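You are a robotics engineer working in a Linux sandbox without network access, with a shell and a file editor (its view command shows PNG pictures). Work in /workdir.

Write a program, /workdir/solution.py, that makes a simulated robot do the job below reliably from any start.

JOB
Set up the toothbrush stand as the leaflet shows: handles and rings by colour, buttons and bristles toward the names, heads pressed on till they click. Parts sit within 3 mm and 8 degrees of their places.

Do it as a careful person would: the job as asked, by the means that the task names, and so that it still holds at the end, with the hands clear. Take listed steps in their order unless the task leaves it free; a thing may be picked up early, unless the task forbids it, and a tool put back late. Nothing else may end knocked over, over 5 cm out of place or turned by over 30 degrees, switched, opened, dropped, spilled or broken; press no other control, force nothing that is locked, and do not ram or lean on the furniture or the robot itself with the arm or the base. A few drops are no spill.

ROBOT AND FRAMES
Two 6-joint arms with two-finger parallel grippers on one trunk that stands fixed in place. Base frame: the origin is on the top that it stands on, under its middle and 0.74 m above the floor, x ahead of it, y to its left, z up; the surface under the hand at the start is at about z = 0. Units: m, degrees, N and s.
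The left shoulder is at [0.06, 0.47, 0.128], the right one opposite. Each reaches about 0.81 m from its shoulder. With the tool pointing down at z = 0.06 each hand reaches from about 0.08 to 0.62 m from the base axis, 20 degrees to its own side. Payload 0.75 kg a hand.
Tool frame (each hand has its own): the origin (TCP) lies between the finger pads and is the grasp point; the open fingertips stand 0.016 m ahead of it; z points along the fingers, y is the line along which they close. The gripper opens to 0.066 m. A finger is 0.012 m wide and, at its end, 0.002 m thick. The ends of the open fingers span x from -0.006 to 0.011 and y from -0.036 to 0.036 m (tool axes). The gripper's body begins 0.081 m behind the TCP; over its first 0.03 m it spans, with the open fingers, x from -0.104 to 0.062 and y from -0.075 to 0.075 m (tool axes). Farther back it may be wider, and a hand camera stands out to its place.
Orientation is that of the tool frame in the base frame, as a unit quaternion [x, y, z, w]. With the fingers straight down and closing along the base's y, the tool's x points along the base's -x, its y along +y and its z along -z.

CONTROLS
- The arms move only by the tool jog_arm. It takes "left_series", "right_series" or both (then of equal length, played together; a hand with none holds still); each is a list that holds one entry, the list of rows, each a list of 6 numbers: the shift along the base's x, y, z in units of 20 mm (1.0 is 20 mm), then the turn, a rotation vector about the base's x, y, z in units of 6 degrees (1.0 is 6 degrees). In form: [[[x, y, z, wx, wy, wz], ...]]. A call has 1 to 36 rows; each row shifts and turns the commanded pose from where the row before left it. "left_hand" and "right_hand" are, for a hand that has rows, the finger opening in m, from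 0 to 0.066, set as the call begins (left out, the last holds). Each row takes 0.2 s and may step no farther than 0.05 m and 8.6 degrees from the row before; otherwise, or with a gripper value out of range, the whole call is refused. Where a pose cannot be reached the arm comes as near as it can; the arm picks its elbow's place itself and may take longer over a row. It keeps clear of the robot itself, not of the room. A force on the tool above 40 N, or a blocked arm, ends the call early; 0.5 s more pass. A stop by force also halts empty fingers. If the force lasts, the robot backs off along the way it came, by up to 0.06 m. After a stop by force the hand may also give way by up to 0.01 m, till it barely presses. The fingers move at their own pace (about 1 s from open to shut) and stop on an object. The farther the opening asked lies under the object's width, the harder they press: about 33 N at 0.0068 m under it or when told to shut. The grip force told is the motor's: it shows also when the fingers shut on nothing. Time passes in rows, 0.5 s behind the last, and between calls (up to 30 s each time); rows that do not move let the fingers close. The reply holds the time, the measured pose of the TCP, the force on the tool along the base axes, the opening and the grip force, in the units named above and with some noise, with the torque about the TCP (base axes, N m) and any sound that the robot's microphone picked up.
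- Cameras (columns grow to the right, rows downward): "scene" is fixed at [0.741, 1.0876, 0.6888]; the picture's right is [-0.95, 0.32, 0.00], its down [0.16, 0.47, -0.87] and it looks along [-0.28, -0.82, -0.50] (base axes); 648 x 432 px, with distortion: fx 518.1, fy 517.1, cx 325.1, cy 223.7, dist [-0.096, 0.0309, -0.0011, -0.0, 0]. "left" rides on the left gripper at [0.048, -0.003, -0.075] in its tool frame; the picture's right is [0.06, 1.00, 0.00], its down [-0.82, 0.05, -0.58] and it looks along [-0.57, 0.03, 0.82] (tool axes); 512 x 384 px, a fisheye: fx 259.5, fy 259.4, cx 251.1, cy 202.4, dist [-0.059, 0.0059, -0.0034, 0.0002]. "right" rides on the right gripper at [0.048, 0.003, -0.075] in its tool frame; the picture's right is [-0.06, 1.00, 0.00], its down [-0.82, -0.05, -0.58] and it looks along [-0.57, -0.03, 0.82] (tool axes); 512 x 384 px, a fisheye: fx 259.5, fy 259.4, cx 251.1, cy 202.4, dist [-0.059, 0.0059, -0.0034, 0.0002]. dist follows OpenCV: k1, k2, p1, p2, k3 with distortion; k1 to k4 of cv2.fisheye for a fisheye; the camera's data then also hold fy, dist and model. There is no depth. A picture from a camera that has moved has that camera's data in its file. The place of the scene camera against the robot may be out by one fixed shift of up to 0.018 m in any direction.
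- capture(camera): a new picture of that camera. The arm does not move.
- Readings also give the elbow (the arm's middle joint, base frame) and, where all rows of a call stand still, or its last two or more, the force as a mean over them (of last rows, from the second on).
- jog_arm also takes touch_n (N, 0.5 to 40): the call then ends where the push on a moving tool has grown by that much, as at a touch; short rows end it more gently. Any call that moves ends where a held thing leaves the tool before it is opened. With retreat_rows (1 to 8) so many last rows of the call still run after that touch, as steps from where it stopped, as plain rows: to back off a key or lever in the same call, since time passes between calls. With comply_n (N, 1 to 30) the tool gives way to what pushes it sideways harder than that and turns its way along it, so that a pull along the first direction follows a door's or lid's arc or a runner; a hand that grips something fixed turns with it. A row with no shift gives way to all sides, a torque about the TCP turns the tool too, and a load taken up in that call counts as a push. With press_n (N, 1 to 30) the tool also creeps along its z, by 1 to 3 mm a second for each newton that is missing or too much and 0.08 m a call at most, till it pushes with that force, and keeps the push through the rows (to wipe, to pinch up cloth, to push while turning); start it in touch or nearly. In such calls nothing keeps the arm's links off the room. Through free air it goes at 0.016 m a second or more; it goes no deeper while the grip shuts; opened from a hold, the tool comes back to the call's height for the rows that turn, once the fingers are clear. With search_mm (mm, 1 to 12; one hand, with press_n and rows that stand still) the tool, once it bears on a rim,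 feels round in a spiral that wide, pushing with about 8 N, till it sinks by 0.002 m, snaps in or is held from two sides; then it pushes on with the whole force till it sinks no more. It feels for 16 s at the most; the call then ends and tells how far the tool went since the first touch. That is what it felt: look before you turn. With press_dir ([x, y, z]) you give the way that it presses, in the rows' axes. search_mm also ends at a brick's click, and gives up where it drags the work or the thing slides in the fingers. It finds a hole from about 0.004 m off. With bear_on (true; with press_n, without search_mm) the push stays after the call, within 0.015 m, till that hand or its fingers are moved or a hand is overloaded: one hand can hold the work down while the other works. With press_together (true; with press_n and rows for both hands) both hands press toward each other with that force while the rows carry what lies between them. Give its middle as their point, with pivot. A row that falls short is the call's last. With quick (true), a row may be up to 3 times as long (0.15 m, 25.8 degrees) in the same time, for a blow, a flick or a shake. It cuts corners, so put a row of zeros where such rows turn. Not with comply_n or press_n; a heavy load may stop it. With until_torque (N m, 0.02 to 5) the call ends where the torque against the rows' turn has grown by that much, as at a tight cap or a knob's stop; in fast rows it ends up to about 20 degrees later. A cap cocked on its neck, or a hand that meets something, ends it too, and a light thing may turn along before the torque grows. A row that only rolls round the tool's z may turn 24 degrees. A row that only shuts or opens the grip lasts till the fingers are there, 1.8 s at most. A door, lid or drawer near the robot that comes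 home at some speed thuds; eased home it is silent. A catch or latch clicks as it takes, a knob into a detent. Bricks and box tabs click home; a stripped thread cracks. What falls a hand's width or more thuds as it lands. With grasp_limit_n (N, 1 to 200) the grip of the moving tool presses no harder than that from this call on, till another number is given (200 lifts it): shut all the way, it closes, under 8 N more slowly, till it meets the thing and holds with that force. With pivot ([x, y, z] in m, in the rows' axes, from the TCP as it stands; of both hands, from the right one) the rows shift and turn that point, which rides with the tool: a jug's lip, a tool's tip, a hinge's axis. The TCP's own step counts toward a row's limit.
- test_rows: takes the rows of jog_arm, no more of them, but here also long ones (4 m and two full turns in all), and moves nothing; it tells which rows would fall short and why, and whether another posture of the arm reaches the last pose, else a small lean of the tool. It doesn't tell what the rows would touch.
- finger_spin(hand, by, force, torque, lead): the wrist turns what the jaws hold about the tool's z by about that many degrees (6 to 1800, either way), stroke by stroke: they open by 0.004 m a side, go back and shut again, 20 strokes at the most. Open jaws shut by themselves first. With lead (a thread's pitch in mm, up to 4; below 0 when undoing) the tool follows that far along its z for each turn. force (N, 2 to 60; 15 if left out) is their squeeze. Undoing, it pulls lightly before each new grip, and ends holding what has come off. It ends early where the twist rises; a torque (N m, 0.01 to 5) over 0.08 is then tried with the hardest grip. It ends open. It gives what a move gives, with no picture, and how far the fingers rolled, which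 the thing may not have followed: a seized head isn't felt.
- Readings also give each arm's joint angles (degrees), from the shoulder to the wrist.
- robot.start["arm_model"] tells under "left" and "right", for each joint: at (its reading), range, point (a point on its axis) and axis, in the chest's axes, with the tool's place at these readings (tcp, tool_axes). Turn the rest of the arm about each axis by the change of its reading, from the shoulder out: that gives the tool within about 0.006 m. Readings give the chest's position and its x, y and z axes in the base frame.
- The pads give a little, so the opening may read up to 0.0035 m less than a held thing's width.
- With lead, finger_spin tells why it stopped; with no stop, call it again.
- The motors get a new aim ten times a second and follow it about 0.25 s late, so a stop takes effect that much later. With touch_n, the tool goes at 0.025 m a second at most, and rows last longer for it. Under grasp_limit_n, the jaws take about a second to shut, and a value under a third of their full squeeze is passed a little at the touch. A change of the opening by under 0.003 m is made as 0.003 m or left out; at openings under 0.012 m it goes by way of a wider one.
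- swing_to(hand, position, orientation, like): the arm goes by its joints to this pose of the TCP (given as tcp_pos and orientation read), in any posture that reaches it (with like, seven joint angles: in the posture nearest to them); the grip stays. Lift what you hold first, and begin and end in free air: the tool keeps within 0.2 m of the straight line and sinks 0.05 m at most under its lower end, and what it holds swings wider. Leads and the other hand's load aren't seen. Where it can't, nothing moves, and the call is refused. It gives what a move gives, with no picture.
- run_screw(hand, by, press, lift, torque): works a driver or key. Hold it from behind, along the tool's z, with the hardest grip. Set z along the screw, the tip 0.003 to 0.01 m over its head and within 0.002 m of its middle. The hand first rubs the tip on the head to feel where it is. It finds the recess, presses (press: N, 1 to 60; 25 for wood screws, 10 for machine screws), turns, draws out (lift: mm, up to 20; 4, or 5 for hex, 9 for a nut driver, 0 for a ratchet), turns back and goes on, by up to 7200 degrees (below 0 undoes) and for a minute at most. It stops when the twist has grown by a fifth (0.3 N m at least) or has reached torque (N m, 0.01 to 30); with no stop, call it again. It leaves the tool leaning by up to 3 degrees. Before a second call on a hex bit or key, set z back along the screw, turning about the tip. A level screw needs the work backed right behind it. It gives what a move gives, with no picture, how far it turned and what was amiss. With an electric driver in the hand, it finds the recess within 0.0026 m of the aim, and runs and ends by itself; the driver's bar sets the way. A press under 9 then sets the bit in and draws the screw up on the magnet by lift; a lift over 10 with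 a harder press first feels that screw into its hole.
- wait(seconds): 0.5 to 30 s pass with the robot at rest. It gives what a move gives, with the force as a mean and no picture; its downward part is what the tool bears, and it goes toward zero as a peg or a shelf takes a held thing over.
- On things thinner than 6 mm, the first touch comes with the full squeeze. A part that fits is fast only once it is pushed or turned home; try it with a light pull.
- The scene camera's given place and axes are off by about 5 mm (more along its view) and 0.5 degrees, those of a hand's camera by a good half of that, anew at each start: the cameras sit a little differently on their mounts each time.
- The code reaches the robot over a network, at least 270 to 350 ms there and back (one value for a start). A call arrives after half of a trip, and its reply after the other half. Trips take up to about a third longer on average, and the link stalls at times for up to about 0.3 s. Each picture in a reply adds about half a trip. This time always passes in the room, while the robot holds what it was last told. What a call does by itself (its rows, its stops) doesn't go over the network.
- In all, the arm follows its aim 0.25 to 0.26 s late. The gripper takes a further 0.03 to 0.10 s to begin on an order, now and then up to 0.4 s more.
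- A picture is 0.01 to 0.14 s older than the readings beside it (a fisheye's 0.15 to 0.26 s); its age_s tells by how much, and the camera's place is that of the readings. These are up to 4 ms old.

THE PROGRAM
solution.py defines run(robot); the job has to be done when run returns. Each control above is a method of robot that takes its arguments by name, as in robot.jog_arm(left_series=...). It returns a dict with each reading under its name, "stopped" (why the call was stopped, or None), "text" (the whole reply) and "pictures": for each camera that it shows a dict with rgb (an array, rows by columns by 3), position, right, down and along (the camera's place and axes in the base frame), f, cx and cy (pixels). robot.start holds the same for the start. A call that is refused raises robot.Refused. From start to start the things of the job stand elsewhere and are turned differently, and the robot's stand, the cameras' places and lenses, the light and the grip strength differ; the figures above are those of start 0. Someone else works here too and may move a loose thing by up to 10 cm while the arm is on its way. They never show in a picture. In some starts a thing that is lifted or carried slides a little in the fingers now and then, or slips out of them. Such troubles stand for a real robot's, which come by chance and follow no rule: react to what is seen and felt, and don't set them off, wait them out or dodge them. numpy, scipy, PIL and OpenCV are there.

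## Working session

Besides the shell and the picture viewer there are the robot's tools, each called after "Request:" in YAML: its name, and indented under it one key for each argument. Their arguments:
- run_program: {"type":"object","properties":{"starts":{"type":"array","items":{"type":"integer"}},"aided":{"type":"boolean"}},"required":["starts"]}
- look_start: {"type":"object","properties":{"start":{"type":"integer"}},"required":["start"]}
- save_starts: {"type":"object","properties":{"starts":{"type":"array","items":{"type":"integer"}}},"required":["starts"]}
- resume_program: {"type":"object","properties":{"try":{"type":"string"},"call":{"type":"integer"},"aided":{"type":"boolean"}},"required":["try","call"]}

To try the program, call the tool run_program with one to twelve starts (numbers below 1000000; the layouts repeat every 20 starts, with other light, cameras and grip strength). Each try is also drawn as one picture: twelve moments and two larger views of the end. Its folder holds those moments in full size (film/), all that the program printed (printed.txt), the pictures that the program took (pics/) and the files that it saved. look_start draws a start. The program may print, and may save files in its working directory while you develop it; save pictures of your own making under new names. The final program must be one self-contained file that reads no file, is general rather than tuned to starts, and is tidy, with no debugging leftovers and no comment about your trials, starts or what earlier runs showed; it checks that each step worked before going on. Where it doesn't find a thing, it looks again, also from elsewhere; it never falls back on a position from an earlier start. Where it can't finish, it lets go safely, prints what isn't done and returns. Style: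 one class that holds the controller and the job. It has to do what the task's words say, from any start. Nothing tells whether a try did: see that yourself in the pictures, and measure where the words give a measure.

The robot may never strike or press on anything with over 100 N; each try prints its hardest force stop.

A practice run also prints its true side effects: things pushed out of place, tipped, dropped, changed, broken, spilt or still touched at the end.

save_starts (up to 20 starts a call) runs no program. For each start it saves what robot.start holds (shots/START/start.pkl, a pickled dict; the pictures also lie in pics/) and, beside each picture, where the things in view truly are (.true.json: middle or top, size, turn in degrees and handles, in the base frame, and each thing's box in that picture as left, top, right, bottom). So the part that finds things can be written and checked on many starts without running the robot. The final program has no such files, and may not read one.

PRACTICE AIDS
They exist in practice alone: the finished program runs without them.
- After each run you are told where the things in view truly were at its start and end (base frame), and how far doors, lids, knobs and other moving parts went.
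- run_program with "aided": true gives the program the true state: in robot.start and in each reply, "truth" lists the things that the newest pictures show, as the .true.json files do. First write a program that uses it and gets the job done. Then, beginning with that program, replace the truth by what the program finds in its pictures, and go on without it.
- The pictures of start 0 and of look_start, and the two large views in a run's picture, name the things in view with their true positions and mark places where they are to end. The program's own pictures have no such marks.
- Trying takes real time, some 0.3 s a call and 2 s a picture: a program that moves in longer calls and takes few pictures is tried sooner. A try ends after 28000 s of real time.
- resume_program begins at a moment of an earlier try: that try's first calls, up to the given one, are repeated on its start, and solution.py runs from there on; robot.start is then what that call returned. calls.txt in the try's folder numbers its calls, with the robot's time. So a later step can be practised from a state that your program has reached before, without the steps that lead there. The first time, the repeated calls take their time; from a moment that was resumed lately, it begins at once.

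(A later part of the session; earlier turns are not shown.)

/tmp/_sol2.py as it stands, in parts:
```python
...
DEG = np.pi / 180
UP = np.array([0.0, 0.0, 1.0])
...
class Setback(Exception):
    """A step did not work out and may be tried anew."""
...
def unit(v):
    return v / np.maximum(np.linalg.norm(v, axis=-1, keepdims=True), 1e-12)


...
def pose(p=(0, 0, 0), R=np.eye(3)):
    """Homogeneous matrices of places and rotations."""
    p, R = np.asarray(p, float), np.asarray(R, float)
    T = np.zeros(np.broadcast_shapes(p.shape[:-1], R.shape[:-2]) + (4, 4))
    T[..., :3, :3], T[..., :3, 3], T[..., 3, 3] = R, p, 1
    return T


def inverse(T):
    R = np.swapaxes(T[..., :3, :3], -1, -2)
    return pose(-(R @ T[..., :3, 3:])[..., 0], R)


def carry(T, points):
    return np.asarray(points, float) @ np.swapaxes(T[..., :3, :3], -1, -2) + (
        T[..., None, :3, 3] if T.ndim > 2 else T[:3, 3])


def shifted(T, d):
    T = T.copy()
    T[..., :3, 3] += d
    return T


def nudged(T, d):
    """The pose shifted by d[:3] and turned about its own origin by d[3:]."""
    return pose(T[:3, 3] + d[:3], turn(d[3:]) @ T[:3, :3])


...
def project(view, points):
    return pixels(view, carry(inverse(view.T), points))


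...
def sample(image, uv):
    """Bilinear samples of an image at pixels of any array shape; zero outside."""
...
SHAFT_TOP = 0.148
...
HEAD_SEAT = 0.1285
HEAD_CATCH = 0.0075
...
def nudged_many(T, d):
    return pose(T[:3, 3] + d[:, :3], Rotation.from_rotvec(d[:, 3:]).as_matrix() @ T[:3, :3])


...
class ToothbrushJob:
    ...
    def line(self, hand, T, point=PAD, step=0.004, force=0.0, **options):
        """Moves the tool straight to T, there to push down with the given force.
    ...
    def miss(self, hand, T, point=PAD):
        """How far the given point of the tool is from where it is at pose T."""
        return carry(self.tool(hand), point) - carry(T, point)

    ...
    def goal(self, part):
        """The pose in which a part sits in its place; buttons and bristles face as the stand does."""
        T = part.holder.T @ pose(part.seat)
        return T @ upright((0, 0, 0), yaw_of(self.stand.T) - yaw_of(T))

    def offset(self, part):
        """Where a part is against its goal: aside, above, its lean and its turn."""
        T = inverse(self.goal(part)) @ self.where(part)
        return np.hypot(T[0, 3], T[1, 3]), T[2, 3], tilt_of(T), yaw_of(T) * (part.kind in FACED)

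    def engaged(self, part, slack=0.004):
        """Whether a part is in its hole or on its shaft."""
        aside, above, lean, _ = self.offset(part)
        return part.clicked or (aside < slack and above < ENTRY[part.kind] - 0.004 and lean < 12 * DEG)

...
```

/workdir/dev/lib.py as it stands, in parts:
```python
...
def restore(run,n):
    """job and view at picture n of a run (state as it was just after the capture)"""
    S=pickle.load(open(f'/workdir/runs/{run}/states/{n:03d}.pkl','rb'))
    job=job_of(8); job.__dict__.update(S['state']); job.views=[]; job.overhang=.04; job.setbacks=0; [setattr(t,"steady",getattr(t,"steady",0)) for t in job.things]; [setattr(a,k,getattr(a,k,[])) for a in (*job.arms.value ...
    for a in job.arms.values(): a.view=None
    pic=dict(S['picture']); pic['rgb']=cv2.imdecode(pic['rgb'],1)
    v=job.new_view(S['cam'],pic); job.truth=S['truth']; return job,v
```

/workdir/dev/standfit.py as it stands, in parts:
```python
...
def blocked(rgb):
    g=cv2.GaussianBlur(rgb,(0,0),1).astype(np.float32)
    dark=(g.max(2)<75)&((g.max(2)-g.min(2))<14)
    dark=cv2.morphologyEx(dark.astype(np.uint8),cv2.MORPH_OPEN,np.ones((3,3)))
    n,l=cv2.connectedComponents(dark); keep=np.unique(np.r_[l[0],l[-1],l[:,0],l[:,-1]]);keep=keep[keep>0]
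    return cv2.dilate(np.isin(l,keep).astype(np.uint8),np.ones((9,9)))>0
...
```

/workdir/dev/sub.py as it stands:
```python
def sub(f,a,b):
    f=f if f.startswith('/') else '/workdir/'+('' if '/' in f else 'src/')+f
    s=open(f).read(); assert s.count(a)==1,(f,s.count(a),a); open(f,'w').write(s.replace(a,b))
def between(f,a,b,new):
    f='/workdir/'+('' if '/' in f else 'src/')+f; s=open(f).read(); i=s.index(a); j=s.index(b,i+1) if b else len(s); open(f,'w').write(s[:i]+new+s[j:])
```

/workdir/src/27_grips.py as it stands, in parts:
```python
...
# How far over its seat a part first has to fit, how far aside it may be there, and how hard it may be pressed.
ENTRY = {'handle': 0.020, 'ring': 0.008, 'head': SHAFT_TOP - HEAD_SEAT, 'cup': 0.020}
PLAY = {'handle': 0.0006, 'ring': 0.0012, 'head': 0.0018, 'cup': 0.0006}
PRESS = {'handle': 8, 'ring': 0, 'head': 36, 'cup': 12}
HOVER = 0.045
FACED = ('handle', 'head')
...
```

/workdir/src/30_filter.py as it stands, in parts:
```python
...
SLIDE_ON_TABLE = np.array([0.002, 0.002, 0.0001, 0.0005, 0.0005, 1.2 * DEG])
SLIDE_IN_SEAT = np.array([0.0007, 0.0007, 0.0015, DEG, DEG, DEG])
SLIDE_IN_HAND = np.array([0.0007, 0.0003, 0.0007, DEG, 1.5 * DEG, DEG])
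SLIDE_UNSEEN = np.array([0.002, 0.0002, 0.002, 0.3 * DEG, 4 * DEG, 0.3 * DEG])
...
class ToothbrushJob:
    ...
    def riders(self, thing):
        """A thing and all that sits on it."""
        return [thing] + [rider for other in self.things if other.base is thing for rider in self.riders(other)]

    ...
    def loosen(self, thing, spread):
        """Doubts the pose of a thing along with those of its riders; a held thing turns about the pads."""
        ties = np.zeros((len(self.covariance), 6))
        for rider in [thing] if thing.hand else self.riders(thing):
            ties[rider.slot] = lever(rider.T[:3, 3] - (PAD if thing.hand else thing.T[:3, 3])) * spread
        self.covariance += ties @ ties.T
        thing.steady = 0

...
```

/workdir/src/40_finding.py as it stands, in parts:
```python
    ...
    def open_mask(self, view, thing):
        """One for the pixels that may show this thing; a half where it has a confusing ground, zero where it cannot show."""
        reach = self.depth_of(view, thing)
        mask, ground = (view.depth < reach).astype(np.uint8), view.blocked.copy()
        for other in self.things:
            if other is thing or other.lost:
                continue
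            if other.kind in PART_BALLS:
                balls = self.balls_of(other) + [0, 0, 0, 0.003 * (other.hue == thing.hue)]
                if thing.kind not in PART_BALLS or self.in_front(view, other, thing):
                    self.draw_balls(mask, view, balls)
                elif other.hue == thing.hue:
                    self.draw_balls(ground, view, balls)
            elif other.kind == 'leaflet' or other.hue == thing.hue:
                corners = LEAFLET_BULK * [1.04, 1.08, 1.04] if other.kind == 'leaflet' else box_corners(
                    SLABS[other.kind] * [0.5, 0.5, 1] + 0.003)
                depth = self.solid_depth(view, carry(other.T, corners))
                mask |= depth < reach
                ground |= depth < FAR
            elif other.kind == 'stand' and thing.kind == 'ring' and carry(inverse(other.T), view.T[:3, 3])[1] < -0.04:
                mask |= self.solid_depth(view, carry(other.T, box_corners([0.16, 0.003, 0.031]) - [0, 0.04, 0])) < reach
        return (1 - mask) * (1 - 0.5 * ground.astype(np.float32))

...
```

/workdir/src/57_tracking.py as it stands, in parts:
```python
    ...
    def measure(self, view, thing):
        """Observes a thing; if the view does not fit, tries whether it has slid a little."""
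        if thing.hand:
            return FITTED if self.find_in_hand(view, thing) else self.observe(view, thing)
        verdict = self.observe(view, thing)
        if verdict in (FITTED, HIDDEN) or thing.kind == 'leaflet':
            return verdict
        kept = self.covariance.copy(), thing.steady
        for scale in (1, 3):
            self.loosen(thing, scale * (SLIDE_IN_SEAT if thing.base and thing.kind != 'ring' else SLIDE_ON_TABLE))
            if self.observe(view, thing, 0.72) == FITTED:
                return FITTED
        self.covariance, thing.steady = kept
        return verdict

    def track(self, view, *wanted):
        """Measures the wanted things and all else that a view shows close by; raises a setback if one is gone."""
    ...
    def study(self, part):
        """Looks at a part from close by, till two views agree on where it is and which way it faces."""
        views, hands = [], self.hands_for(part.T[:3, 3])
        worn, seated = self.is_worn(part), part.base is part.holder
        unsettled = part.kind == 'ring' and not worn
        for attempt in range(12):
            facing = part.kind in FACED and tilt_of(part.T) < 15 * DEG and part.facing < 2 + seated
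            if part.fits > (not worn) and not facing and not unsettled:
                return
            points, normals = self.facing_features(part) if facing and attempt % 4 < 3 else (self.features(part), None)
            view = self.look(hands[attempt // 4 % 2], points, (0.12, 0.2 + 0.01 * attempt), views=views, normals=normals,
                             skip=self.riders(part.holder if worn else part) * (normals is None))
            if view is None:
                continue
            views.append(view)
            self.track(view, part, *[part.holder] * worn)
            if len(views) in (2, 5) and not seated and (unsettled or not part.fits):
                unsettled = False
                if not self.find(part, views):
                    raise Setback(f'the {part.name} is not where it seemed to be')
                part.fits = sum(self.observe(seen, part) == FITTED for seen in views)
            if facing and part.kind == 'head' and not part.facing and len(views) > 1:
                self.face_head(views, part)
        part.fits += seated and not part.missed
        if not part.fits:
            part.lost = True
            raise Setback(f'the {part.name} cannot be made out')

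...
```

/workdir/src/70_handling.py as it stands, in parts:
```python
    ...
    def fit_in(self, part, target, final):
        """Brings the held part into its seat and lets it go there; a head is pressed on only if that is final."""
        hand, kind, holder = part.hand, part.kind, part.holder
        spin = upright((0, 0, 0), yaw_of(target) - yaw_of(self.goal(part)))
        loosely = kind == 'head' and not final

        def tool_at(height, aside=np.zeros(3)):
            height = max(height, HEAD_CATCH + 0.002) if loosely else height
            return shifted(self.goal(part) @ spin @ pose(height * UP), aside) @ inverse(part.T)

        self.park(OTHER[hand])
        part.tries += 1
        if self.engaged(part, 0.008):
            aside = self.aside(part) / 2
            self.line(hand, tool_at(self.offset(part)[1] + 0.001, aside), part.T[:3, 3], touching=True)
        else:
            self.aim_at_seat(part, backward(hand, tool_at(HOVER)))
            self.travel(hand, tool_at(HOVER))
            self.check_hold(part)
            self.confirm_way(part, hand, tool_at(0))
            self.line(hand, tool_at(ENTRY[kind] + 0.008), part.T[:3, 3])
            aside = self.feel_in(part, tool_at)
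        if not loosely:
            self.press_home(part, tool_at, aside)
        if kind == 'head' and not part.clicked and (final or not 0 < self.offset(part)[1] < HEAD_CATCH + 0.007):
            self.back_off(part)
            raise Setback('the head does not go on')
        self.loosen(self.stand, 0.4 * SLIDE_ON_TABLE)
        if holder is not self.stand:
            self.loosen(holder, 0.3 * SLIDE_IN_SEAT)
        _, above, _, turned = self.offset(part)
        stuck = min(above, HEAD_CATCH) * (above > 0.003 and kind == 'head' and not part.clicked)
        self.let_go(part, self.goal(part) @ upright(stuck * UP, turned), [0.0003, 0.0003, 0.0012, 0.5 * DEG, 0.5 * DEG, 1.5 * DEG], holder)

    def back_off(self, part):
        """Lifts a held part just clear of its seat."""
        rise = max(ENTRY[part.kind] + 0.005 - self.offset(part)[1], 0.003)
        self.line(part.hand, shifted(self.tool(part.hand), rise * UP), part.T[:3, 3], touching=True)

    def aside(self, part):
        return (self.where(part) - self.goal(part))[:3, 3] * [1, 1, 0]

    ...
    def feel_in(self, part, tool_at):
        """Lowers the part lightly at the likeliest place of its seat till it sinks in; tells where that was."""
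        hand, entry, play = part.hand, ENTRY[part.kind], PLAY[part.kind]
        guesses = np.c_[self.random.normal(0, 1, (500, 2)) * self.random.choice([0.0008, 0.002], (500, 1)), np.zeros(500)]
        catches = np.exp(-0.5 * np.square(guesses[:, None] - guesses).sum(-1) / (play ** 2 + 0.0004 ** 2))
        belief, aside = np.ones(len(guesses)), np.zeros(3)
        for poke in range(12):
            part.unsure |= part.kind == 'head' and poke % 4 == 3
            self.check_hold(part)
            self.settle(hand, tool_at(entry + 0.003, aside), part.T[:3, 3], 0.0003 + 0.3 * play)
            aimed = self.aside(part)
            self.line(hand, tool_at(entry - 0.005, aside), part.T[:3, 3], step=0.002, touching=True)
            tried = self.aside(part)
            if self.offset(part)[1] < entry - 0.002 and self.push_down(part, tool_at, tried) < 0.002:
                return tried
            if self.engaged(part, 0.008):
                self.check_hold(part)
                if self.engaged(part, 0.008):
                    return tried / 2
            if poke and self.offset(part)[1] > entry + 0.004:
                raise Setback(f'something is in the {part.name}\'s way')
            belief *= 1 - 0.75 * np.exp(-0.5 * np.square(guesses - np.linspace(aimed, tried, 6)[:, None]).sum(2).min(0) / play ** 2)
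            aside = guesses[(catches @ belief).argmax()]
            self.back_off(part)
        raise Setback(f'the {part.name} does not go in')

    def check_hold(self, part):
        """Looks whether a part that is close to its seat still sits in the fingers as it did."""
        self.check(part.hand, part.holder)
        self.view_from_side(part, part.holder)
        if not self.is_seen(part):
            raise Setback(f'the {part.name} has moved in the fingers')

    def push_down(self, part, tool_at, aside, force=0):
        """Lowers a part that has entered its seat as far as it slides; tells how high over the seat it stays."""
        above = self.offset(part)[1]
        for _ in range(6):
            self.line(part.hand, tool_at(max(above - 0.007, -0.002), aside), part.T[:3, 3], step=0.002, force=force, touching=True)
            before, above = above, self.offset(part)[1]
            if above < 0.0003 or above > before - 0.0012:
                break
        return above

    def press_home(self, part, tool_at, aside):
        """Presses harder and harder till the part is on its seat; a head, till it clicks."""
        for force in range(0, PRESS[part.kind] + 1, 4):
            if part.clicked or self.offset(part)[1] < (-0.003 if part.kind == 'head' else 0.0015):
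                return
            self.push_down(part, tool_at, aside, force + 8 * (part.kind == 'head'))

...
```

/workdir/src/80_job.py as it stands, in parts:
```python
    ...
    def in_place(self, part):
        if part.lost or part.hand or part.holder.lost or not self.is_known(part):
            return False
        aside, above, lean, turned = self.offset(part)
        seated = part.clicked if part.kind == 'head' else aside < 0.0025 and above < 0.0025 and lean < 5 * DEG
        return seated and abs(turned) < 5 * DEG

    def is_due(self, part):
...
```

View /tmp/v.png

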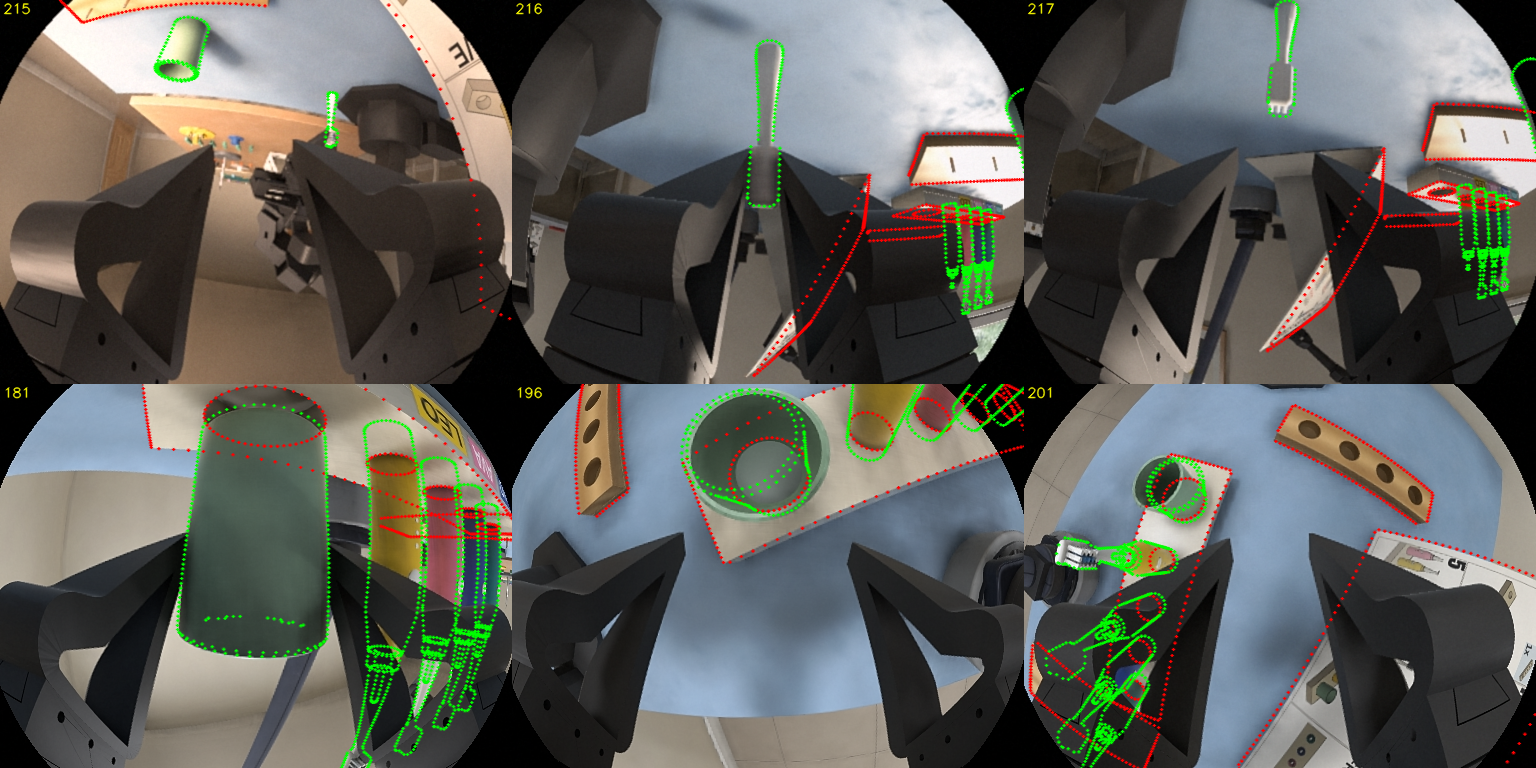

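```bash
cd /workdir && for f in runs/0{19,2}*/trace.txt; do if grep -q "feel_in cup" $f; then echo "== $f $(grep 'plan cup\*' $f | tail -1)"; awk '/feel_in cup/{p=1} p&&/touch/{print} /let_go cup/{p=0}' $f | head -7 | sed 's/yaw 0.0//' | cut -c7-130; fi; done; cat > /tmp/a.py <<'E'
exec(open('/workdir/dev/lib.py').read())
job,v=restore('025_start105',216)
P=carry(job.board.T,[[x,y,.012] for x in (-.04,0,.04) for y in (-.1,-.05,0)])
print(sample(v.image,project(v,P)).round())
E
OMP_NUM_THREADS=1 python3 /tmp/a.py
```

```text
== runs/019_start22/trace.txt    plan cup* left final pitch 16 w None worth 1.10
74 touch F0 aside [-0.2 -0.4] above 15.7 lean 1.0 yaw -0.0 miss [-0.2 -0.4  0.7] [1.4, -4.4, 1.8] 0.0506
75 touch F0 aside [ 0.1 -0.2] above 9.4 lean 1.3 yaw -0.0 miss [0.3 0.1 0.7] [-1.0, 4.2, 2.7] 0.0506
76 touch F0 aside [-0.4  0.3] above 3.1 lean 2.0 yaw -0.0 miss [-0.2  0.7  0.7] [-2.1, 5.7, 1.8] 0.0506
77 touch F0 aside [-0.4  0.3] above 2.1 lean 2.0 yaw -0.0 miss [-0.2  0.6  4.1] [-0.8, 4.3, 7.7] 0.0506
79 touch F0 aside [-0.3  0.4] above 2.1 lean 2.1 yaw -0.0 miss [-0.2  0.6  4.1] [-3.1, 10.3, 6.6] 0.0506
80 touch F4 aside [-0.4  0.4] above 2.0 lean 2.1 yaw -0.0 miss [-0.3  0.6  4. ] [-2.7, 7.4, 9.6] 0.0506
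81 touch F8 aside [-0.3  0.4] above 2.0 lean 2.1 yaw -0.0 miss [-0.2  0.6  4. ] [-1.4, 3.7, 11.1] 0.0506
== runs/019_start28/trace.txt    plan cup* right final pitch 14 w None worth 1.10
102 touch F0 aside [0.1 0.9] above 15.0 lean 0.5 yaw -0.0 miss [0.1 0.9 0. ] [0.9, 6.0, -0.5] 0.0513
103 touch F0 aside [-0.7 -0.6] above 7.1 lean 1.4 yaw -0.0 miss [-0.8 -1.4 -1. ] [-0.5, -5.9, -1.3] 0.0513
104 touch F0 aside [ 0.3 -0.3] above 1.5 lean 1.7 yaw -0.0 miss [ 0.2 -1.1  1.4] [-3.1, -7.4, 5.7] 0.0513
105 touch F0 aside [ 0.3 -0.5] above 1.3 lean 1.8 yaw -0.0 miss [ 0.3 -1.3  3.3] [-2.5, -10.0, 9.2] 0.0513
== runs/020_start60/trace.txt    plan cup* left final pitch 32 w None worth 1.10
862 touch F0 aside [-0.5  0.6] above 11.8 lean 0.2  miss [-0.4  0.6 -3.2] [0.7, -2.0, 2.7] 0.0508
863 touch F0 aside [-0.7  0.6] above 6.9 lean 0.4  miss [-0.2  0.1  2.2] [1.1, -0.9, 2.2] 0.0508
864 touch F0 aside [-0.3 -0.8] above 1.9 lean 1.1  miss [ 0.2 -1.3  2. ] [7.2, -7.3, 5.8] 0.0508
865 touch F0 aside [ 0.  -1.6] above 1.7 lean 1.6  miss [ 0.5 -2.2  3.7] [6.0, -5.4, 7.7] 0.0508
866 touch F0 aside [ 0.2 -1.7] above 1.6 lean 1.6  miss [ 0.6 -2.2  3.6] [4.8, -4.3, 3.1] 0.0508
867 touch F4 aside [ 0.2 -1.7] above 1.7 lean 1.8  miss [ 0.7 -2.3  3.7] [8.5, -6.7, 5.7] 0.0508
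868 touch F8 aside [ 0.1 -1.4] above 1.9 lean 1.8  miss [ 0.6 -2.   3.9] [-2.2, 0.2, 4.6] 0.0508
== runs/022_start88/trace.txt    plan cup* right final pitch 15 w None worth 1.26
688 touch F0 aside [2.8 1.6] above 18.8 lean 0.6  miss [2.8 1.6 3.8] [1.1, 2.6, 7.3] 0.051
689 touch F0 aside [2.7 0.9] above 24.3 lean 0.3  miss [-0.  -0.7 -0.7] [1.2, 3.3, -2.3] 0.051
692 touch F0 aside [2.6 1.7] above 18.5 lean 0.8  miss [2.7 1.8 3.5] [0.3, -3.2, 5.0] 0.0507
693 touch F0 aside [2.5 0.9] above 24.7 lean 0.3  miss [-0.1 -0.8 -0.3] [0.6, 1.5, -3.7] 0.0507
699 touch F0 aside [2.8 2.3] above 17.7 lean 0.8  miss [2.9 2.4 2.7] [-0.1, -3.6, 3.9] 0.0507
700 touch F0 aside [7.7 5. ] above 15.5 lean 0.7  miss [4.9 2.7 4.8] [0.6, -5.0, 6.5] 0.0507
702 touch F0 aside [7.5 4.5] above 23.4 lean 0.2  miss [-0.8 -1.2 -1.6] [-0.8, 1.2, -3.8] 0.0504
== runs/023_start82/trace.txt    plan cup* left final pitch 15 w None worth 1.08
702 touch F0 aside [ 0.3 -0.5] above 15.7 lean 0.9  miss [ 0.3 -0.6  0.7] [1.6, -4.1, 1.1] 0.0511
703 touch F0 aside [-0.3 -0.8] above 11.4 lean 1.2  miss [-0.7 -0.3  2.7] [-0.8, 0.9, 4.5] 0.0511
704 touch F0 aside [-0.8 -0.6] above 6.5 lean 1.6  miss [-1.2 -0.1  2.1] [-1.0, 1.7, 2.7] 0.0511
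705 touch F0 aside [-0.6 -0.2] above 1.4 lean 1.1  miss [-0.9  0.3  1.9] [1.9, -3.7, 5.3] 0.0511
706 touch F0 aside [-0.6 -0.4] above 1.4 lean 1.1  miss [-1.   0.2  3.4] [-2.7, 6.4, 9.2] 0.0511
== runs/023_start83/trace.txt    plan cup* right final pitch 16 w None worth 1.09
568 touch F0 aside [-0.5  1.8] above 17.9 lean 0.9  miss [-0.4  1.8  2.9] [-1.6, -0.1, 3.8] 0.051
569 touch F0 aside [-0.9  0.8] above 15.6 lean 1.3  miss [-0.4 -1.1  4.7] [-2.6, -5.0, 10.3] 0.0504
570 touch F0 aside [-2.2  0.8] above 13.5 lean 1.7  miss [-1.7 -1.   4.9] [-2.0, -7.4, 11.4] 0.0501
571 touch F0 aside [-2.3 -0.4] above 10.5 lean 2.1  miss [-1.8 -2.2  4. ] [-3.4, -9.9, 11.5] 0.0498
572 touch F0 aside [-2.1 -0.1] above 10.4 lean 2.1  miss [-1.7 -2.   6.9] [-4.0, -11.2, 15.4] 0.0498
574 touch F0 aside [-0.5  1.1] above 24.6 lean 4.0  miss [ 0.3 -0.8 -0.4] [0.6, 0.7, -3.4] 0.0497
580 touch F0 aside [-0.   0.1] above 17.2 lean 1.0  miss [0.2 0.5 2.2] [-2.0, -2.6, 6.3] 0.0497
== runs/025_start101/trace.txt    plan cup* left final pitch 59 w None worth 1.10
660 touch F0 aside [-0.  -0.5] above 16.6 lean 1.0  miss [-0.  -0.5  1.6] [-1.9, 1.6, 5.6] 0.0509
661 touch F0 aside [-3.5 -2.4] above 14.8 lean 1.7  miss [-3.4 -1.9  5.2] [-2.9, 0.0, 9.0] 0.0509
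662 touch F0 aside [-5.1 -3. ] above 13.5 lean 1.5  miss [-5.1 -2.5  5.8] [-3.9, 0.2, 8.6] 0.0509
663 touch F0 aside [-5.7 -3.5] above 12.2 lean 0.4  miss [-5.6 -3.   5.7] [-2.2, -2.0, 5.9] 0.0509
664 touch F0 aside [-8.6 -4.6] above 10.5 lean 1.6  miss [-8.5 -4.1  5.3] [-7.2, -0.1, 9.4] 0.0509
665 touch F0 aside [-8.  -4.4] above 10.6 lean 1.1  miss [-8.  -3.9  7.1] [-4.9, -2.4, 7.6] 0.0509
666 touch F0 aside [-7.8 -3.8] above 22.7 lean 0.7  miss [ 0.2  0.6 -2.3] [0.0, -1.4, -4.9] 0.0509
== runs/025_start104/trace.txt    plan cup* left final pitch 15 w None worth 1.08
643 touch F0 aside [0.4 0. ] above 15.3 lean 1.1  miss [0.4 0.  0.3] [-0.9, 3.8, 0.3] 0.0498
644 touch F0 aside [0.2 0.7] above 8.0 lean 1.8  miss [-0.2  0.7 -0.3] [-2.5, 7.0, -0.9] 0.0498
645 touch F0 aside [-0.2  0.4] above 2.8 lean 2.1  miss [-0.6  0.4  1.7] [-0.4, 3.0, 2.8] 0.0498
646 touch F0 aside [-0.3 -0.1] above 1.3 lean 0.3  miss [-0.8 -0.1  3.3] [2.4, -6.1, 0.4] 0.0498
647 touch F0 aside [-0.3 -0.1] above 1.3 lean 0.4  miss [-0.8 -0.2  3.3] [-2.0, 6.8, 4.4] 0.0498
== runs/025_start105/trace.txt    plan cup* left final pitch 16 w None worth 1.10
804 touch F0 aside [ 1.8 -2. ] above 20.7 lean 0.6  miss [ 1.8 -2.   5.8] [-4.3, 3.5, 2.7] 0.0512
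805 touch F0 aside [ 3.2 -2.7] above 27.1 lean 1.3  miss [ 1.4 -0.7  2.1] [3.9, -2.8, -2.9] 0.0512
811 touch F0 aside [ 1.3 -0.7] above 19.1 lean 0.6  miss [ 1.4 -0.8  4.1] [-2.5, 3.0, 1.9] 0.0512
812 touch F0 aside [ 1.9 -0.6] above 27.2 lean 0.8  miss [0.6 0.1 2.2] [2.0, -1.0, -5.0] 0.0512
817 touch F0 aside [ 3.1 -2. ] above 20.7 lean 0.4  miss [ 2.9 -2.6  5.7] [-2.3, 3.0, 4.0] 0.0512
818 touch F0 aside [ 3.  -3.8] above 29.2 lean 1.1  miss [-0.1 -1.8  4.2] [3.3, -5.1, -2.1] 0.0512
823 touch F0 aside [ 0.2 -1.3] above 17.7 lean 0.5  miss [ 0.8 -1.1  2.7] [-4.6, 5.5, 0.7] 0.0512
== runs/025_start112/trace.txt    plan cup* left final pitch 15 w None worth 1.10
793 touch F0 aside [-0.3 -0.4] above 15.4 lean 0.4  miss [-0.3 -0.4  0.4] [0.7, -3.1, 2.3] 0.0504
794 touch F0 aside [ 0.3 -1.1] above 11.2 lean 0.3  miss [ 0.6 -0.7  2.8] [-0.1, -0.2, 2.0] 0.0504
795 touch F0 aside [ 0.4 -0.9] above 5.3 lean 0.5  miss [ 0.7 -0.5  1.1] [0.1, -1.6, 2.9] 0.0504
796 touch F0 aside [ 0.5 -0.6] above 1.4 lean 0.5  miss [ 0.8 -0.2  3.1] [0.6, -9.6, 8.8] 0.0504
797 touch F0 aside [ 0.4 -0.4] above 1.4 lean 0.8  miss [ 0.7 -0.1  3.4] [-1.6, 14.0, 6.9] 0.0504
[[  0.   0.   0.]
 [247. 244. 245.]
 [249. 246. 246.]
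 [  0.   0.   0.]
 [  0.   0.   0.]
 [249. 244. 244.]
 [  0.   0.   0.]
 [  0.   0.   0.]
 [245. 242. 243.]]
```

```bash
cd /workdir && for f in runs/022_start88/trace.txt runs/025_start105/trace.txt runs/023_start83/trace.txt; do echo "== $f"; awk '/feel_in cup/{p=1} p&&/touch|cup\*:/{print} /let_go cup/{p=0}' $f | grep -v "above 2[2-9]\." | sed 's/yaw 0.0//; s/ [tbpy]\(hand\|ring\):[FT]//g; s/ head[0-9]:[FT]//g; s/ [a-z]*[0-9]*:[+-][0-9]*~[0-9.]*//g; s/([0-9.,-]*)//g; s/touch //' | cut -c4-100 | head -24; done; echo; for f in runs/02[2-5]*/trace.txt; do awk -v f=$f '/feel_in .hand/{p=1;n=0;s=""} p&&/touch/&&n<3{n++; s=s" | "$0} /let_go/{if(p&&s!~/above 1[3-6]\.[^|]*\|[^|]*above  ?([0-9]|1[01])\./)print f s;p=0}' $f; done | sed 's/  */ /g; s/touch F0 aside//g; s/lean [0-9.]* yaw [-0-9.]*//g; s/\[[-0-9.]*, [^|]*//g; s/trace.txt//' | cut -c6-200
```

```text
== runs/022_start88/trace.txt
#192 r stan:He[-2,-1,0]y-1 leaf:T boar:F cup*:Fe[-1,0,2]
   688 F0 aside [2.8 1.6] above 18.8 lean 0.6  miss [2.8 1.6 3.8] [1.1, 2.6, 7.3] 0.051
#193 r stan:He[-2,-1,0]y-1 leaf:T boar:F cup*:Te[0,2,1]t0/4
   692 F0 aside [2.6 1.7] above 18.5 lean 0.8  miss [2.7 1.8 3.5] [0.3, -3.2, 5.0] 0.0507
#194 r stan:He[-2,-1,0]y-1 leaf:T boar:F cup*:Ge[1,2,0]t0/8
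   699 F0 aside [2.8 2.3] above 17.7 lean 0.8  miss [2.9 2.4 2.7] [-0.1, -3.6, 3.9] 0.0507
   700 F0 aside [7.7 5. ] above 15.5 lean 0.7  miss [4.9 2.7 4.8] [0.6, -5.0, 6.5] 0.0507
#195 r stan:He[-2,-1,0]y-1 leaf:T boar:F cup*:Ge[3,4,-1]t0/19
   708 F0 aside [1.1 0.7] above 18.1 lean 1.7  miss [1.2 0.8 3.1] [0.7, -4.7, 4.6] 0.0504
#196 r stan:He[-2,-1,0]y-1 leaf:T boar:F cup*:Ge[3,4,0]t1/20
#197 r cup*:Ge[3,-1,-2]t1/19
#198 r cup*:Ge[3,-2,-3]t1/19
#209 r stan:He[-2,-1,0]y-1 leaf:T boar:F cup*:Fe[-2,0,1]t2/2
   756 F0 aside [-0.1 -0.3] above 15.3 lean 0.8 yaw -0.0 miss [-0.1 -0.3  0.3] [-0.4, -3.5, 0.8] 
   757 F0 aside [-0.4  0.6] above 10.1 lean 1.2 yaw -0.0 miss [-0.3  0.9  1.8] [-0.5, -2.8, 0.9] 
   758 F0 aside [-0.1 -0. ] above 4.2 lean 1.9 yaw -0.0 miss [-0.   0.3  1.1] [-1.2, -3.2, 0.7] 0
   759 F0 aside [0.3 0.1] above 1.9 lean 2.1 yaw -0.0 miss [0.5 0.4 3.9] [-1.1, -5.5, 8.0] 0.0513
   760 F0 aside [0.1 0.3] above 1.9 lean 2.1 yaw -0.0 miss [0.2 0.7 3.9] [-1.0, -7.5, 5.0] 0.0513
   761 F0 aside [0.3 0.6] above 1.0 lean 0.2 yaw -0.0 miss [0.4 0.9 3. ] [0.5, 4.9, 2.4] 0.0513
== runs/025_start105/trace.txt
#241 l stan:He[0,-2,1]y-0 bloc:F cup*:Fe[0,-2,2]q0.89/0.00
   804 F0 aside [ 1.8 -2. ] above 20.7 lean 0.6  miss [ 1.8 -2.   5.8] [-4.3, 3.5, 2.7] 0.0512
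#242 l stan:He[0,-2,1]y-0 bloc:F cup*:Fe[0,-2,1]t1/2q0.91/0.00
   811 F0 aside [ 1.3 -0.7] above 19.1 lean 0.6  miss [ 1.4 -0.8  4.1] [-2.5, 3.0, 1.9] 0.0512
#243 l stan:He[0,-2,1]y-0 bloc:F cup*:Fe[0,-2,1]q0.89/0.00
   817 F0 aside [ 3.1 -2. ] above 20.7 lean 0.4  miss [ 2.9 -2.6  5.7] [-2.3, 3.0, 4.0] 0.0512
#244 l stan:He[0,-2,1]y-0 bloc:F cup*:Fe[0,-2,1]q0.91/0.00
   823 F0 aside [ 0.2 -1.3] above 17.7 lean 0.5  miss [ 0.8 -1.1  2.7] [-4.6, 5.5, 0.7] 0.0512
   824 F0 aside [ 0.6 -3.1] above 17.3 lean 0.4  miss [ 0.5 -1.8  6.7] [-4.7, 4.7, 6.5] 0.0512
#245 l stan:He[0,-2,1]y-0 bloc:F cup*:Fe[0,-2,1]t2/2q0.39/0.91
#246 r stan:Fe[0,-2,1]y-0 boar:T cup*:Fe[0,-1,1]t1/2q0.80/0.81
   834 F0 aside [0.1 1.4] above 14.8 lean 0.7  miss [ 0.2  0.2 -0.2] [3.6, -5.4, 0.9] 0.0512
   835 F0 aside [ 1.  -0.1] above 11.0 lean 0.6  miss [ 0.9 -1.4  3.3] [-1.5, 2.6, 1.7] 0.0512
   836 F0 aside [0.9 0.6] above 6.5 lean 1.0  miss [ 0.9 -0.7  2.4] [-0.9, 0.0, 2.8] 0.0512
   837 F0 aside [0.8 0.8] above 2.0 lean 1.3  miss [ 0.7 -0.5  2.6] [-3.3, 3.3, 1.2] 0.0512
   838 F0 aside [0.7 1. ] above 1.6 lean 1.4  miss [ 0.6 -0.4  3.6] [-6.6, 6.4, 2.9] 0.0512
   839 F0 aside [0.6 0.9] above 1.6 lean 1.4  miss [ 0.6 -0.5  3.6] [-5.9, 6.9, 2.6] 0.0512
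   840 F4 aside [0.8 0.8] above 1.5 lean 1.5  miss [ 0.7 -0.5  3.5] [-5.9, 6.3, 4.7] 0.0512
== runs/023_start83/trace.txt
#166 r stan:He[3,4,1]y1 boar:F cup*:Fe[4,5,2]t1/2
   568 F0 aside [-0.5  1.8] above 17.9 lean 0.9  miss [-0.4  1.8  2.9] [-1.6, -0.1, 3.8] 0.051
   569 F0 aside [-0.9  0.8] above 15.6 lean 1.3  miss [-0.4 -1.1  4.7] [-2.6, -5.0, 10.3] 0.0504
   570 F0 aside [-2.2  0.8] above 13.5 lean 1.7  miss [-1.7 -1.   4.9] [-2.0, -7.4, 11.4] 0.0501
   571 F0 aside [-2.3 -0.4] above 10.5 lean 2.1  miss [-1.8 -2.2  4. ] [-3.4, -9.9, 11.5] 0.0498
   572 F0 aside [-2.1 -0.1] above 10.4 lean 2.1  miss [-1.7 -2.   6.9] [-4.0, -11.2, 15.4] 0.0498
#167 r stan:He[3,3,1]y1 boar:F cup*:Fe[4,4,1]t4/4
#168 r stan:He[3,3,1]y1 boar:F cup*:Fe[5,4,2]t4/4
   580 F0 aside [-0.   0.1] above 17.2 lean 1.0  miss [0.2 0.5 2.2] [-2.0, -2.6, 6.3] 0.0497
   581 F0 aside [-2.9  3.1] above 15.0 lean 1.2  miss [-2.9  3.   4.8] [-5.2, -2.9, 8.4] 0.0497
   582 F0 aside [-5.6  5.2] above 12.5 lean 0.9  miss [-5.6  5.1  4.5] [-5.8, -1.2, 8.1] 0.0497
   583 F0 aside [-7.   6.6] above 10.7 lean 0.3  miss [-7.   6.5  5.2] [-6.4, -1.2, 9.8] 0.0497
#169 r stan:He[3,3,1]y1 boar:F cup*:Fe[4,4,1]t16/16
   591 F0 aside [-0.3  4.4] above 19.8 lean 0.5  miss [-1.4  4.2  4.8] [-2.9, -2.7, 7.4] 0.0497
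#170 r stan:He[3,3,1]y1 boar:T cup*:Fe[5,4,2]t5/5
   598 F0 aside [-0.7  2.1] above 16.6 lean 0.4  miss [-0.1  2.9  1.6] [2.0, 2.6, 2.7] 0.0497
   599 F0 aside [-4.9  6.1] above 13.9 lean 0.9  miss [-4.2  4.   4.3] [-6.0, -2.2, 5.5] 0.0497
   600 F0 aside [-6.8  6.9] above 11.5 lean 0.7  miss [-6.1  4.8  4.6] [-5.9, -1.6, 7.5] 0.0497
#171 r stan:Fe[3,3,1]y1 boar:T bloc:T cup*:Ge[3,5,-2]t0/19
   608 F0 aside [0.4 0.5] above 17.4 lean 0.7  miss [1.6 1.1 2.4] [-3.0, -2.6, 4.6] 0.0497
   609 F0 aside [-2.1  5.3] above 15.6 lean 1.0  miss [-2.5  4.7  5.2] [-5.6, -3.2, 9.4] 0.0497
   610 F0 aside [-3.4  6.3] above 14.7 lean 1.0  miss [-3.8  5.8  6. ] [-3.8, -0.2, 10.0] 0.0497
#172 r stan:He[3,3,1]y1 boar:T cup*:Fe[5,4,2]t26/26
#173 r stan:He[3,3,1]y1 boar:T cup*:Fe[5,4,2]t26/27

022_start69/ | 137  [0.8 0.9] above 18.9  miss [0.9 0.9 3.9] | 138  [-0.5 -0.7] above 23.1  miss [-1.4 -1.6 -1.9] | 144  [0.3 0.3] above 14.7  miss [ 0.4 0.4 -0.3] 
022_start69/ | 191  [0.9 0.2] above 17.3  miss [0.9 0.2 2.3] | 192  [-0.1 -0.3] above 8.6  miss [-1. -0.6 -1.7] | 193  [1.1 0.4] above 0.8  miss [ 0.2 0.2 -0.8] 
022_start88/ | 122  [ 0.7 -2.2] above 19.6  miss [ 0.7 -2.2 4.6] | 123  [ 0.9 -3.5] above 24.2  miss [ 0.3 -1.2 -0.8] | 127  [ 1. -1.4] above 19.2  miss [ 1.2 -1.5 4.2] 
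023_start82/ | 121  [1.5 0.4] above 19.3  miss [1.5 0.4 4.3] | 122  [-0.6 -1.2] above 23.7  miss [-2.1 -1.6 -1.3] | 128  [ 1.1 -0.5] above 12.9  miss [ 1.4 -0.7 -2.1] 
023_start82/ | 195  [ 0.4 -0.1] above 17.0  miss [ 0.4 -0.1 2. ] | 196  [1.1 0.6] above 12.5  miss [0.7 0.7 2.5] | 197  [ 0.7 -0.3] above 6.7  miss [ 0.3 -0.2 1.2] 
023_start83/ | 159  [0.1 0.6] above 11.5  miss [ 0.2 0.6 -3.5] | 160  [0.7 1.3] above 4.9  miss [0.6 0.7 0.4] | 161  [0.2 0.2] above 0.6  miss [ 0. -0.4 2.6] 
023_start83/ | 196  [0.8 2.8] above 20.1  miss [0.8 2.8 5.1] | 197  [-0.9 0.9] above 23.3  miss [-1.7 -1.9 -1.7] | 200  [-0.5 0.6] above 16.9  miss [-0.3 0.8 1.9] 
023_start85/ | 124  [1.5 0.3] above 17.8  miss [1.5 0.3 2.8] | 125  [3.3 1.7] above 18.1  miss [1.9 1.4 7.3] | 126  [4.5 2.9] above 31.4  miss [1.2 1.2 6.4] 
023_start92/
025_start101/ | 166  [ 0.5 -1.2] above 18.3  miss [ 0.5 -1.2 3.3] | 167  [-0.2 0.2] above 21.9  miss [-0.6 1.5 -3.1] | 170  [-0.2 -0.1] above 15.4  miss [ 0. -0.3 0.4] 
025_start101/ | 207  [-3.7 -0.7] above 19.2  miss [-3.7 -0.7 4.2] | 208  [-4. 0.6] above 23.5  miss [-0.3 1.3 -1.5] | 219  [-1.3 0. ] above 16.2  miss [-1.2 0.1 1.2] 
025_start104/ | 80  [ 0.2 -1.5] above 10.9  miss [ 0.2 -1.5 -4.1] | 81  [ 0.5 -1.4] above 2.7  miss [ 0.3 0.1 -1.2] | 82  [ 0.5 -0.6] above 0.6  miss [0.4 0.9 2.6] 
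025_start104/ | 190  [-0.1 1.3] above 17.9  miss [-0. 1.3 2.9] | 191  [-0. 1.4] above 12.7  miss [0.1 0. 1.8] | 192  [0.3 0.5] above 4.5  miss [ 0.4 -0.8 -1.2] 
025_start105/ | 255  [-0.3 -0.4] above 18.8  miss [-0.3 -0.4 3.8] | 256  [ 0.2 -0.2] above 28.8  miss [0.6 0.2 3.8] | 261  [ 0.4 -0.2] above 15.5  miss [-0.1 -0.4 0.5] 
```

```bash
cd /workdir && python3 - <<'E'
exec(open('/workdir/dev/sub.py').read())
sub('27_grips.py',"""ENTRY = {'handle': 0.020, 'ring': 0.008, 'head': SHAFT_TOP - HEAD_SEAT, 'cup': 0.020}
PLAY = {'handle': 0.0006, 'ring': 0.0012, 'head': 0.0018, 'cup': 0.0006}
PRESS = {'handle': 8, 'ring': 0, 'head': 36, 'cup': 12}
""","""ENTRY = {'handle': 0.020, 'ring': 0.008, 'head': SHAFT_TOP - HEAD_SEAT, 'cup': 0.0235}
PLAY = {'handle': 0.0006, 'ring': 0.0012, 'head': 0.0018, 'cup': 0.0011}
PRESS = {'handle': 8, 'ring': 0, 'head': 36, 'cup': 12}
# How high over its seat a part may stop and still be so far in that pressing cannot tip it.
WELL_IN = {'handle': 0.009, 'ring': 0.004, 'head': 0.0155, 'cup': 0.008}
CUP_SLANT = 6 * DEG
""")
sub('70_handling.py',"""        loosely = kind == 'head' and not final

        def tool_at(height, aside=np.zeros(3)):
            height = max(height, HEAD_CATCH + 0.002) if loosely else height
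            return shifted(self.goal(part) @ spin @ pose(height * UP), aside) @ inverse(part.T)
""","""        loosely, slant = kind == 'head' and not final, self.slant_for(part, target)

        def tool_at(height, aside=np.zeros(3)):
            height = max(height, HEAD_CATCH + 0.002) if loosely else height
            lean = slant * np.clip((height - ENTRY[kind] + 0.013) / 0.006, 0, 1)
            place = self.goal(part) @ spin @ pose(height * UP)
            return nudged(place, np.r_[aside + 0.012 * np.cross(UP, lean), lean]) @ inverse(part.T)
""")
sub('70_handling.py',"""        if kind == 'head' and not part.clicked and (final or not 0 < self.offset(part)[1] < HEAD_CATCH + 0.007):
            self.back_off(part)
            raise Setback('the head does not go on')
""","""        _, above, _, turned = self.offset(part)
        if not (part.clicked or (loosely and 0 < above < HEAD_CATCH + 0.007) if kind == 'head' else above < 0.0045):
            self.back_off(part)
            raise Setback(f'the {part.name} does not go home')
""")
sub('70_handling.py',"""        _, above, _, turned = self.offset(part)
        stuck =""","""        stuck =""")
sub('70_handling.py',"""    def back_off(self, part):""",'''    def slant_for(self, part, target):
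        """How to lean the cup, so that one side of its foot dips into the recess first and guides the rest.

        It leans toward a finger, since that way it cannot turn between the pads.
        """
        if part is not self.cup:
            return np.zeros(3)
        slants = np.outer([1, -1], CUP_SLANT * unit(np.cross((target @ inverse(part.T))[:3, 1], UP)))
        places = nudged_many(shifted(target, 0.016 * UP), np.c_[np.zeros((2, 3)), slants])
        merit = self.merit(part.hand, part, places @ inverse(part.T))
        return slants[merit.argmax()] * (merit.max() > 0)

    def back_off(self, part):''')
between('70_handling.py',"            aimed = self.aside(part)\n","            if poke and","""            aimed = aside + self.miss(hand, tool_at(entry + 0.003, aside), part.T[:3, 3]) * [1, 1, 0]
            self.line(hand, tool_at(entry - 0.005, aside), part.T[:3, 3], step=0.002, touching=True)
            tried = aside + self.miss(hand, tool_at(entry - 0.005, aside), part.T[:3, 3]) * [1, 1, 0]
            if self.offset(part)[1] < entry - 0.002:
                if self.push_down(part, tool_at, tried) < 0.0025:
                    return tried
            else:
                # A part that stands on a rim drifts aside, so that only the first stretch of its way was truly tried.
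                tried = aimed + (tried - aimed) * min(1, 0.001 / (np.linalg.norm(tried - aimed) + 1e-9))
            if self.engaged(part, 0.008) and self.offset(part)[1] < WELL_IN[part.kind]:
                self.check_hold(part)
                if self.engaged(part, 0.008):
                    return tried / 2
""")
between('70_handling.py',"        above = self.offset(part)[1]\n        for _ in range(6):","    def press_home","""        above = self.offset(part)[1]
        for _ in range(6):
            tool = tool_at(max(above - 0.007, -0.002), aside)
            self.line(part.hand, tool, part.T[:3, 3], step=0.002, force=force, touching=True)
            before, above = above, self.offset(part)[1]
            tipping = above > WELL_IN[part.kind] and np.linalg.norm(self.miss(part.hand, tool, part.T[:3, 3])[:2]) > 0.0028
            if above < 0.0003 or above > before - 0.0012 or tipping:
                break
        return above

""")
sub('57_tracking.py',"""        for scale in (1, 3):
            self.loosen(thing, scale * (SLIDE_IN_SEAT if thing.base and thing.kind != 'ring' else SLIDE_ON_TABLE))
""","""        for scale in SLACK_IN_STAND.get(thing.kind, (1, 3)) if thing.base is self.stand else (1, 3):
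            self.loosen(thing, scale * (SLIDE_IN_SEAT if thing.base and thing.kind != 'ring' else SLIDE_ON_TABLE))
""")
sub('30_filter.py',"SLIDE_IN_HAND =","SLACK_IN_STAND = {'handle': (0.7,), 'cup': (1, 3, 6)}\nSLIDE_IN_HAND =")
sub('57_tracking.py',"        part.fits += seated and not part.missed\n","        part.fits += seated and not part.missed and part.holder is not self.stand\n")
sub('80_job.py',"""        seated = part.clicked if part.kind == 'head' else aside < 0.0025 and above < 0.0025 and lean < 5 * DEG
        return seated and abs(turned) < 5 * DEG
""","""        pressed = any(rider.clicked for rider in self.riders(part))
        seated = part.kind != 'head' and aside < 0.0025 and above < 0.0025 and lean < 5 * DEG
        return (pressed or seated) and abs(turned) < 5 * DEG
""")
sub('40_finding.py',"""        mask, ground = (view.depth < reach).astype(np.uint8), view.blocked.copy()
""","""        glare = (view.image.min(2) > 215) & (thing.hue != 'white')
        mask, ground = ((view.depth < reach) | glare).astype(np.uint8), view.blocked.copy()
""")
E
cat > /tmp/a.py <<'E'
exec(open('/workdir/dev/lib.py').read())
for n in (214,216,217):
    job,v=restore('025_start105',n); print(n,job.measure(v,job.board),job.board.report)
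for n in range(194,206):
    job,v=restore('025_start101',n); t0=time.time(); job.track(v,job.cup); print(n,job.cup.verdict,np.round(job.cup.report,2),(np.array(job.offset(job.cup))*[1e3,1e3,57.3,0]).round(1),round(time.time()-t0,1))
job,v=restore('025_start104',153); h=job.handles[1]; job.track(v,h); print(h.verdict,job.offset(h))
E
OMP_NUM_THREADS=1 python3 /tmp/a.py
```

```text
214 hidden (np.float32(0.25), np.float32(0.05504006))
216 hidden (np.float32(0.0), np.float32(0.0))
217 hidden (np.float32(0.3), np.float32(0.07879531))
194 there [ 0.54  1.    0.08 14.   -1.  ] [ 0. -0.  0.  0.] 0.7
195 there [ 0.8   1.    0.42 79.   -1.  ] [0. 0. 0. 0.] 0.6
196 there [ 0.69  0.82  0.2  19.   -1.  ] [0. 0. 0. 0.] 0.4
197 there [ 0.94  1.    0.52 89.   -1.  ] [0. 0. 0. 0.] 0.5
198 there [ 0.77  1.    0.43 77.   -1.  ] [0. 0. 0. 0.] 0.5
199 there [ 0.63  0.99  0.71 91.   -1.  ] [0. 0. 0. 0.] 0.5
200 there [ 0.72  1.    0.6  62.   -1.  ] [0. 0. 0. 0.] 0.6
201 there [  1.     1.     0.71 101.    -1.  ] [0. 0. 0. 0.] 0.3
202 there [ 0.6  1.   0.6 69.  -1. ] [0. 0. 0. 0.] 0.5
203 there [ 0.62  1.    0.55 63.   -1.  ] [0. 0. 0. 0.] 0.5
204 there [ 0.8   0.99  0.61 99.   -1.  ] [0. 0. 0. 0.] 0.4
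205 fitted [  0.75   0.99   0.81 125.     6.6 ] [ 1.8 11.7 15.   0. ] 0.7
there (np.float64(0.00039861913291365584), np.float64(-0.0003246662892056485), np.float64(0.001433777919746656), np.float64(0.01035236365997029))
```

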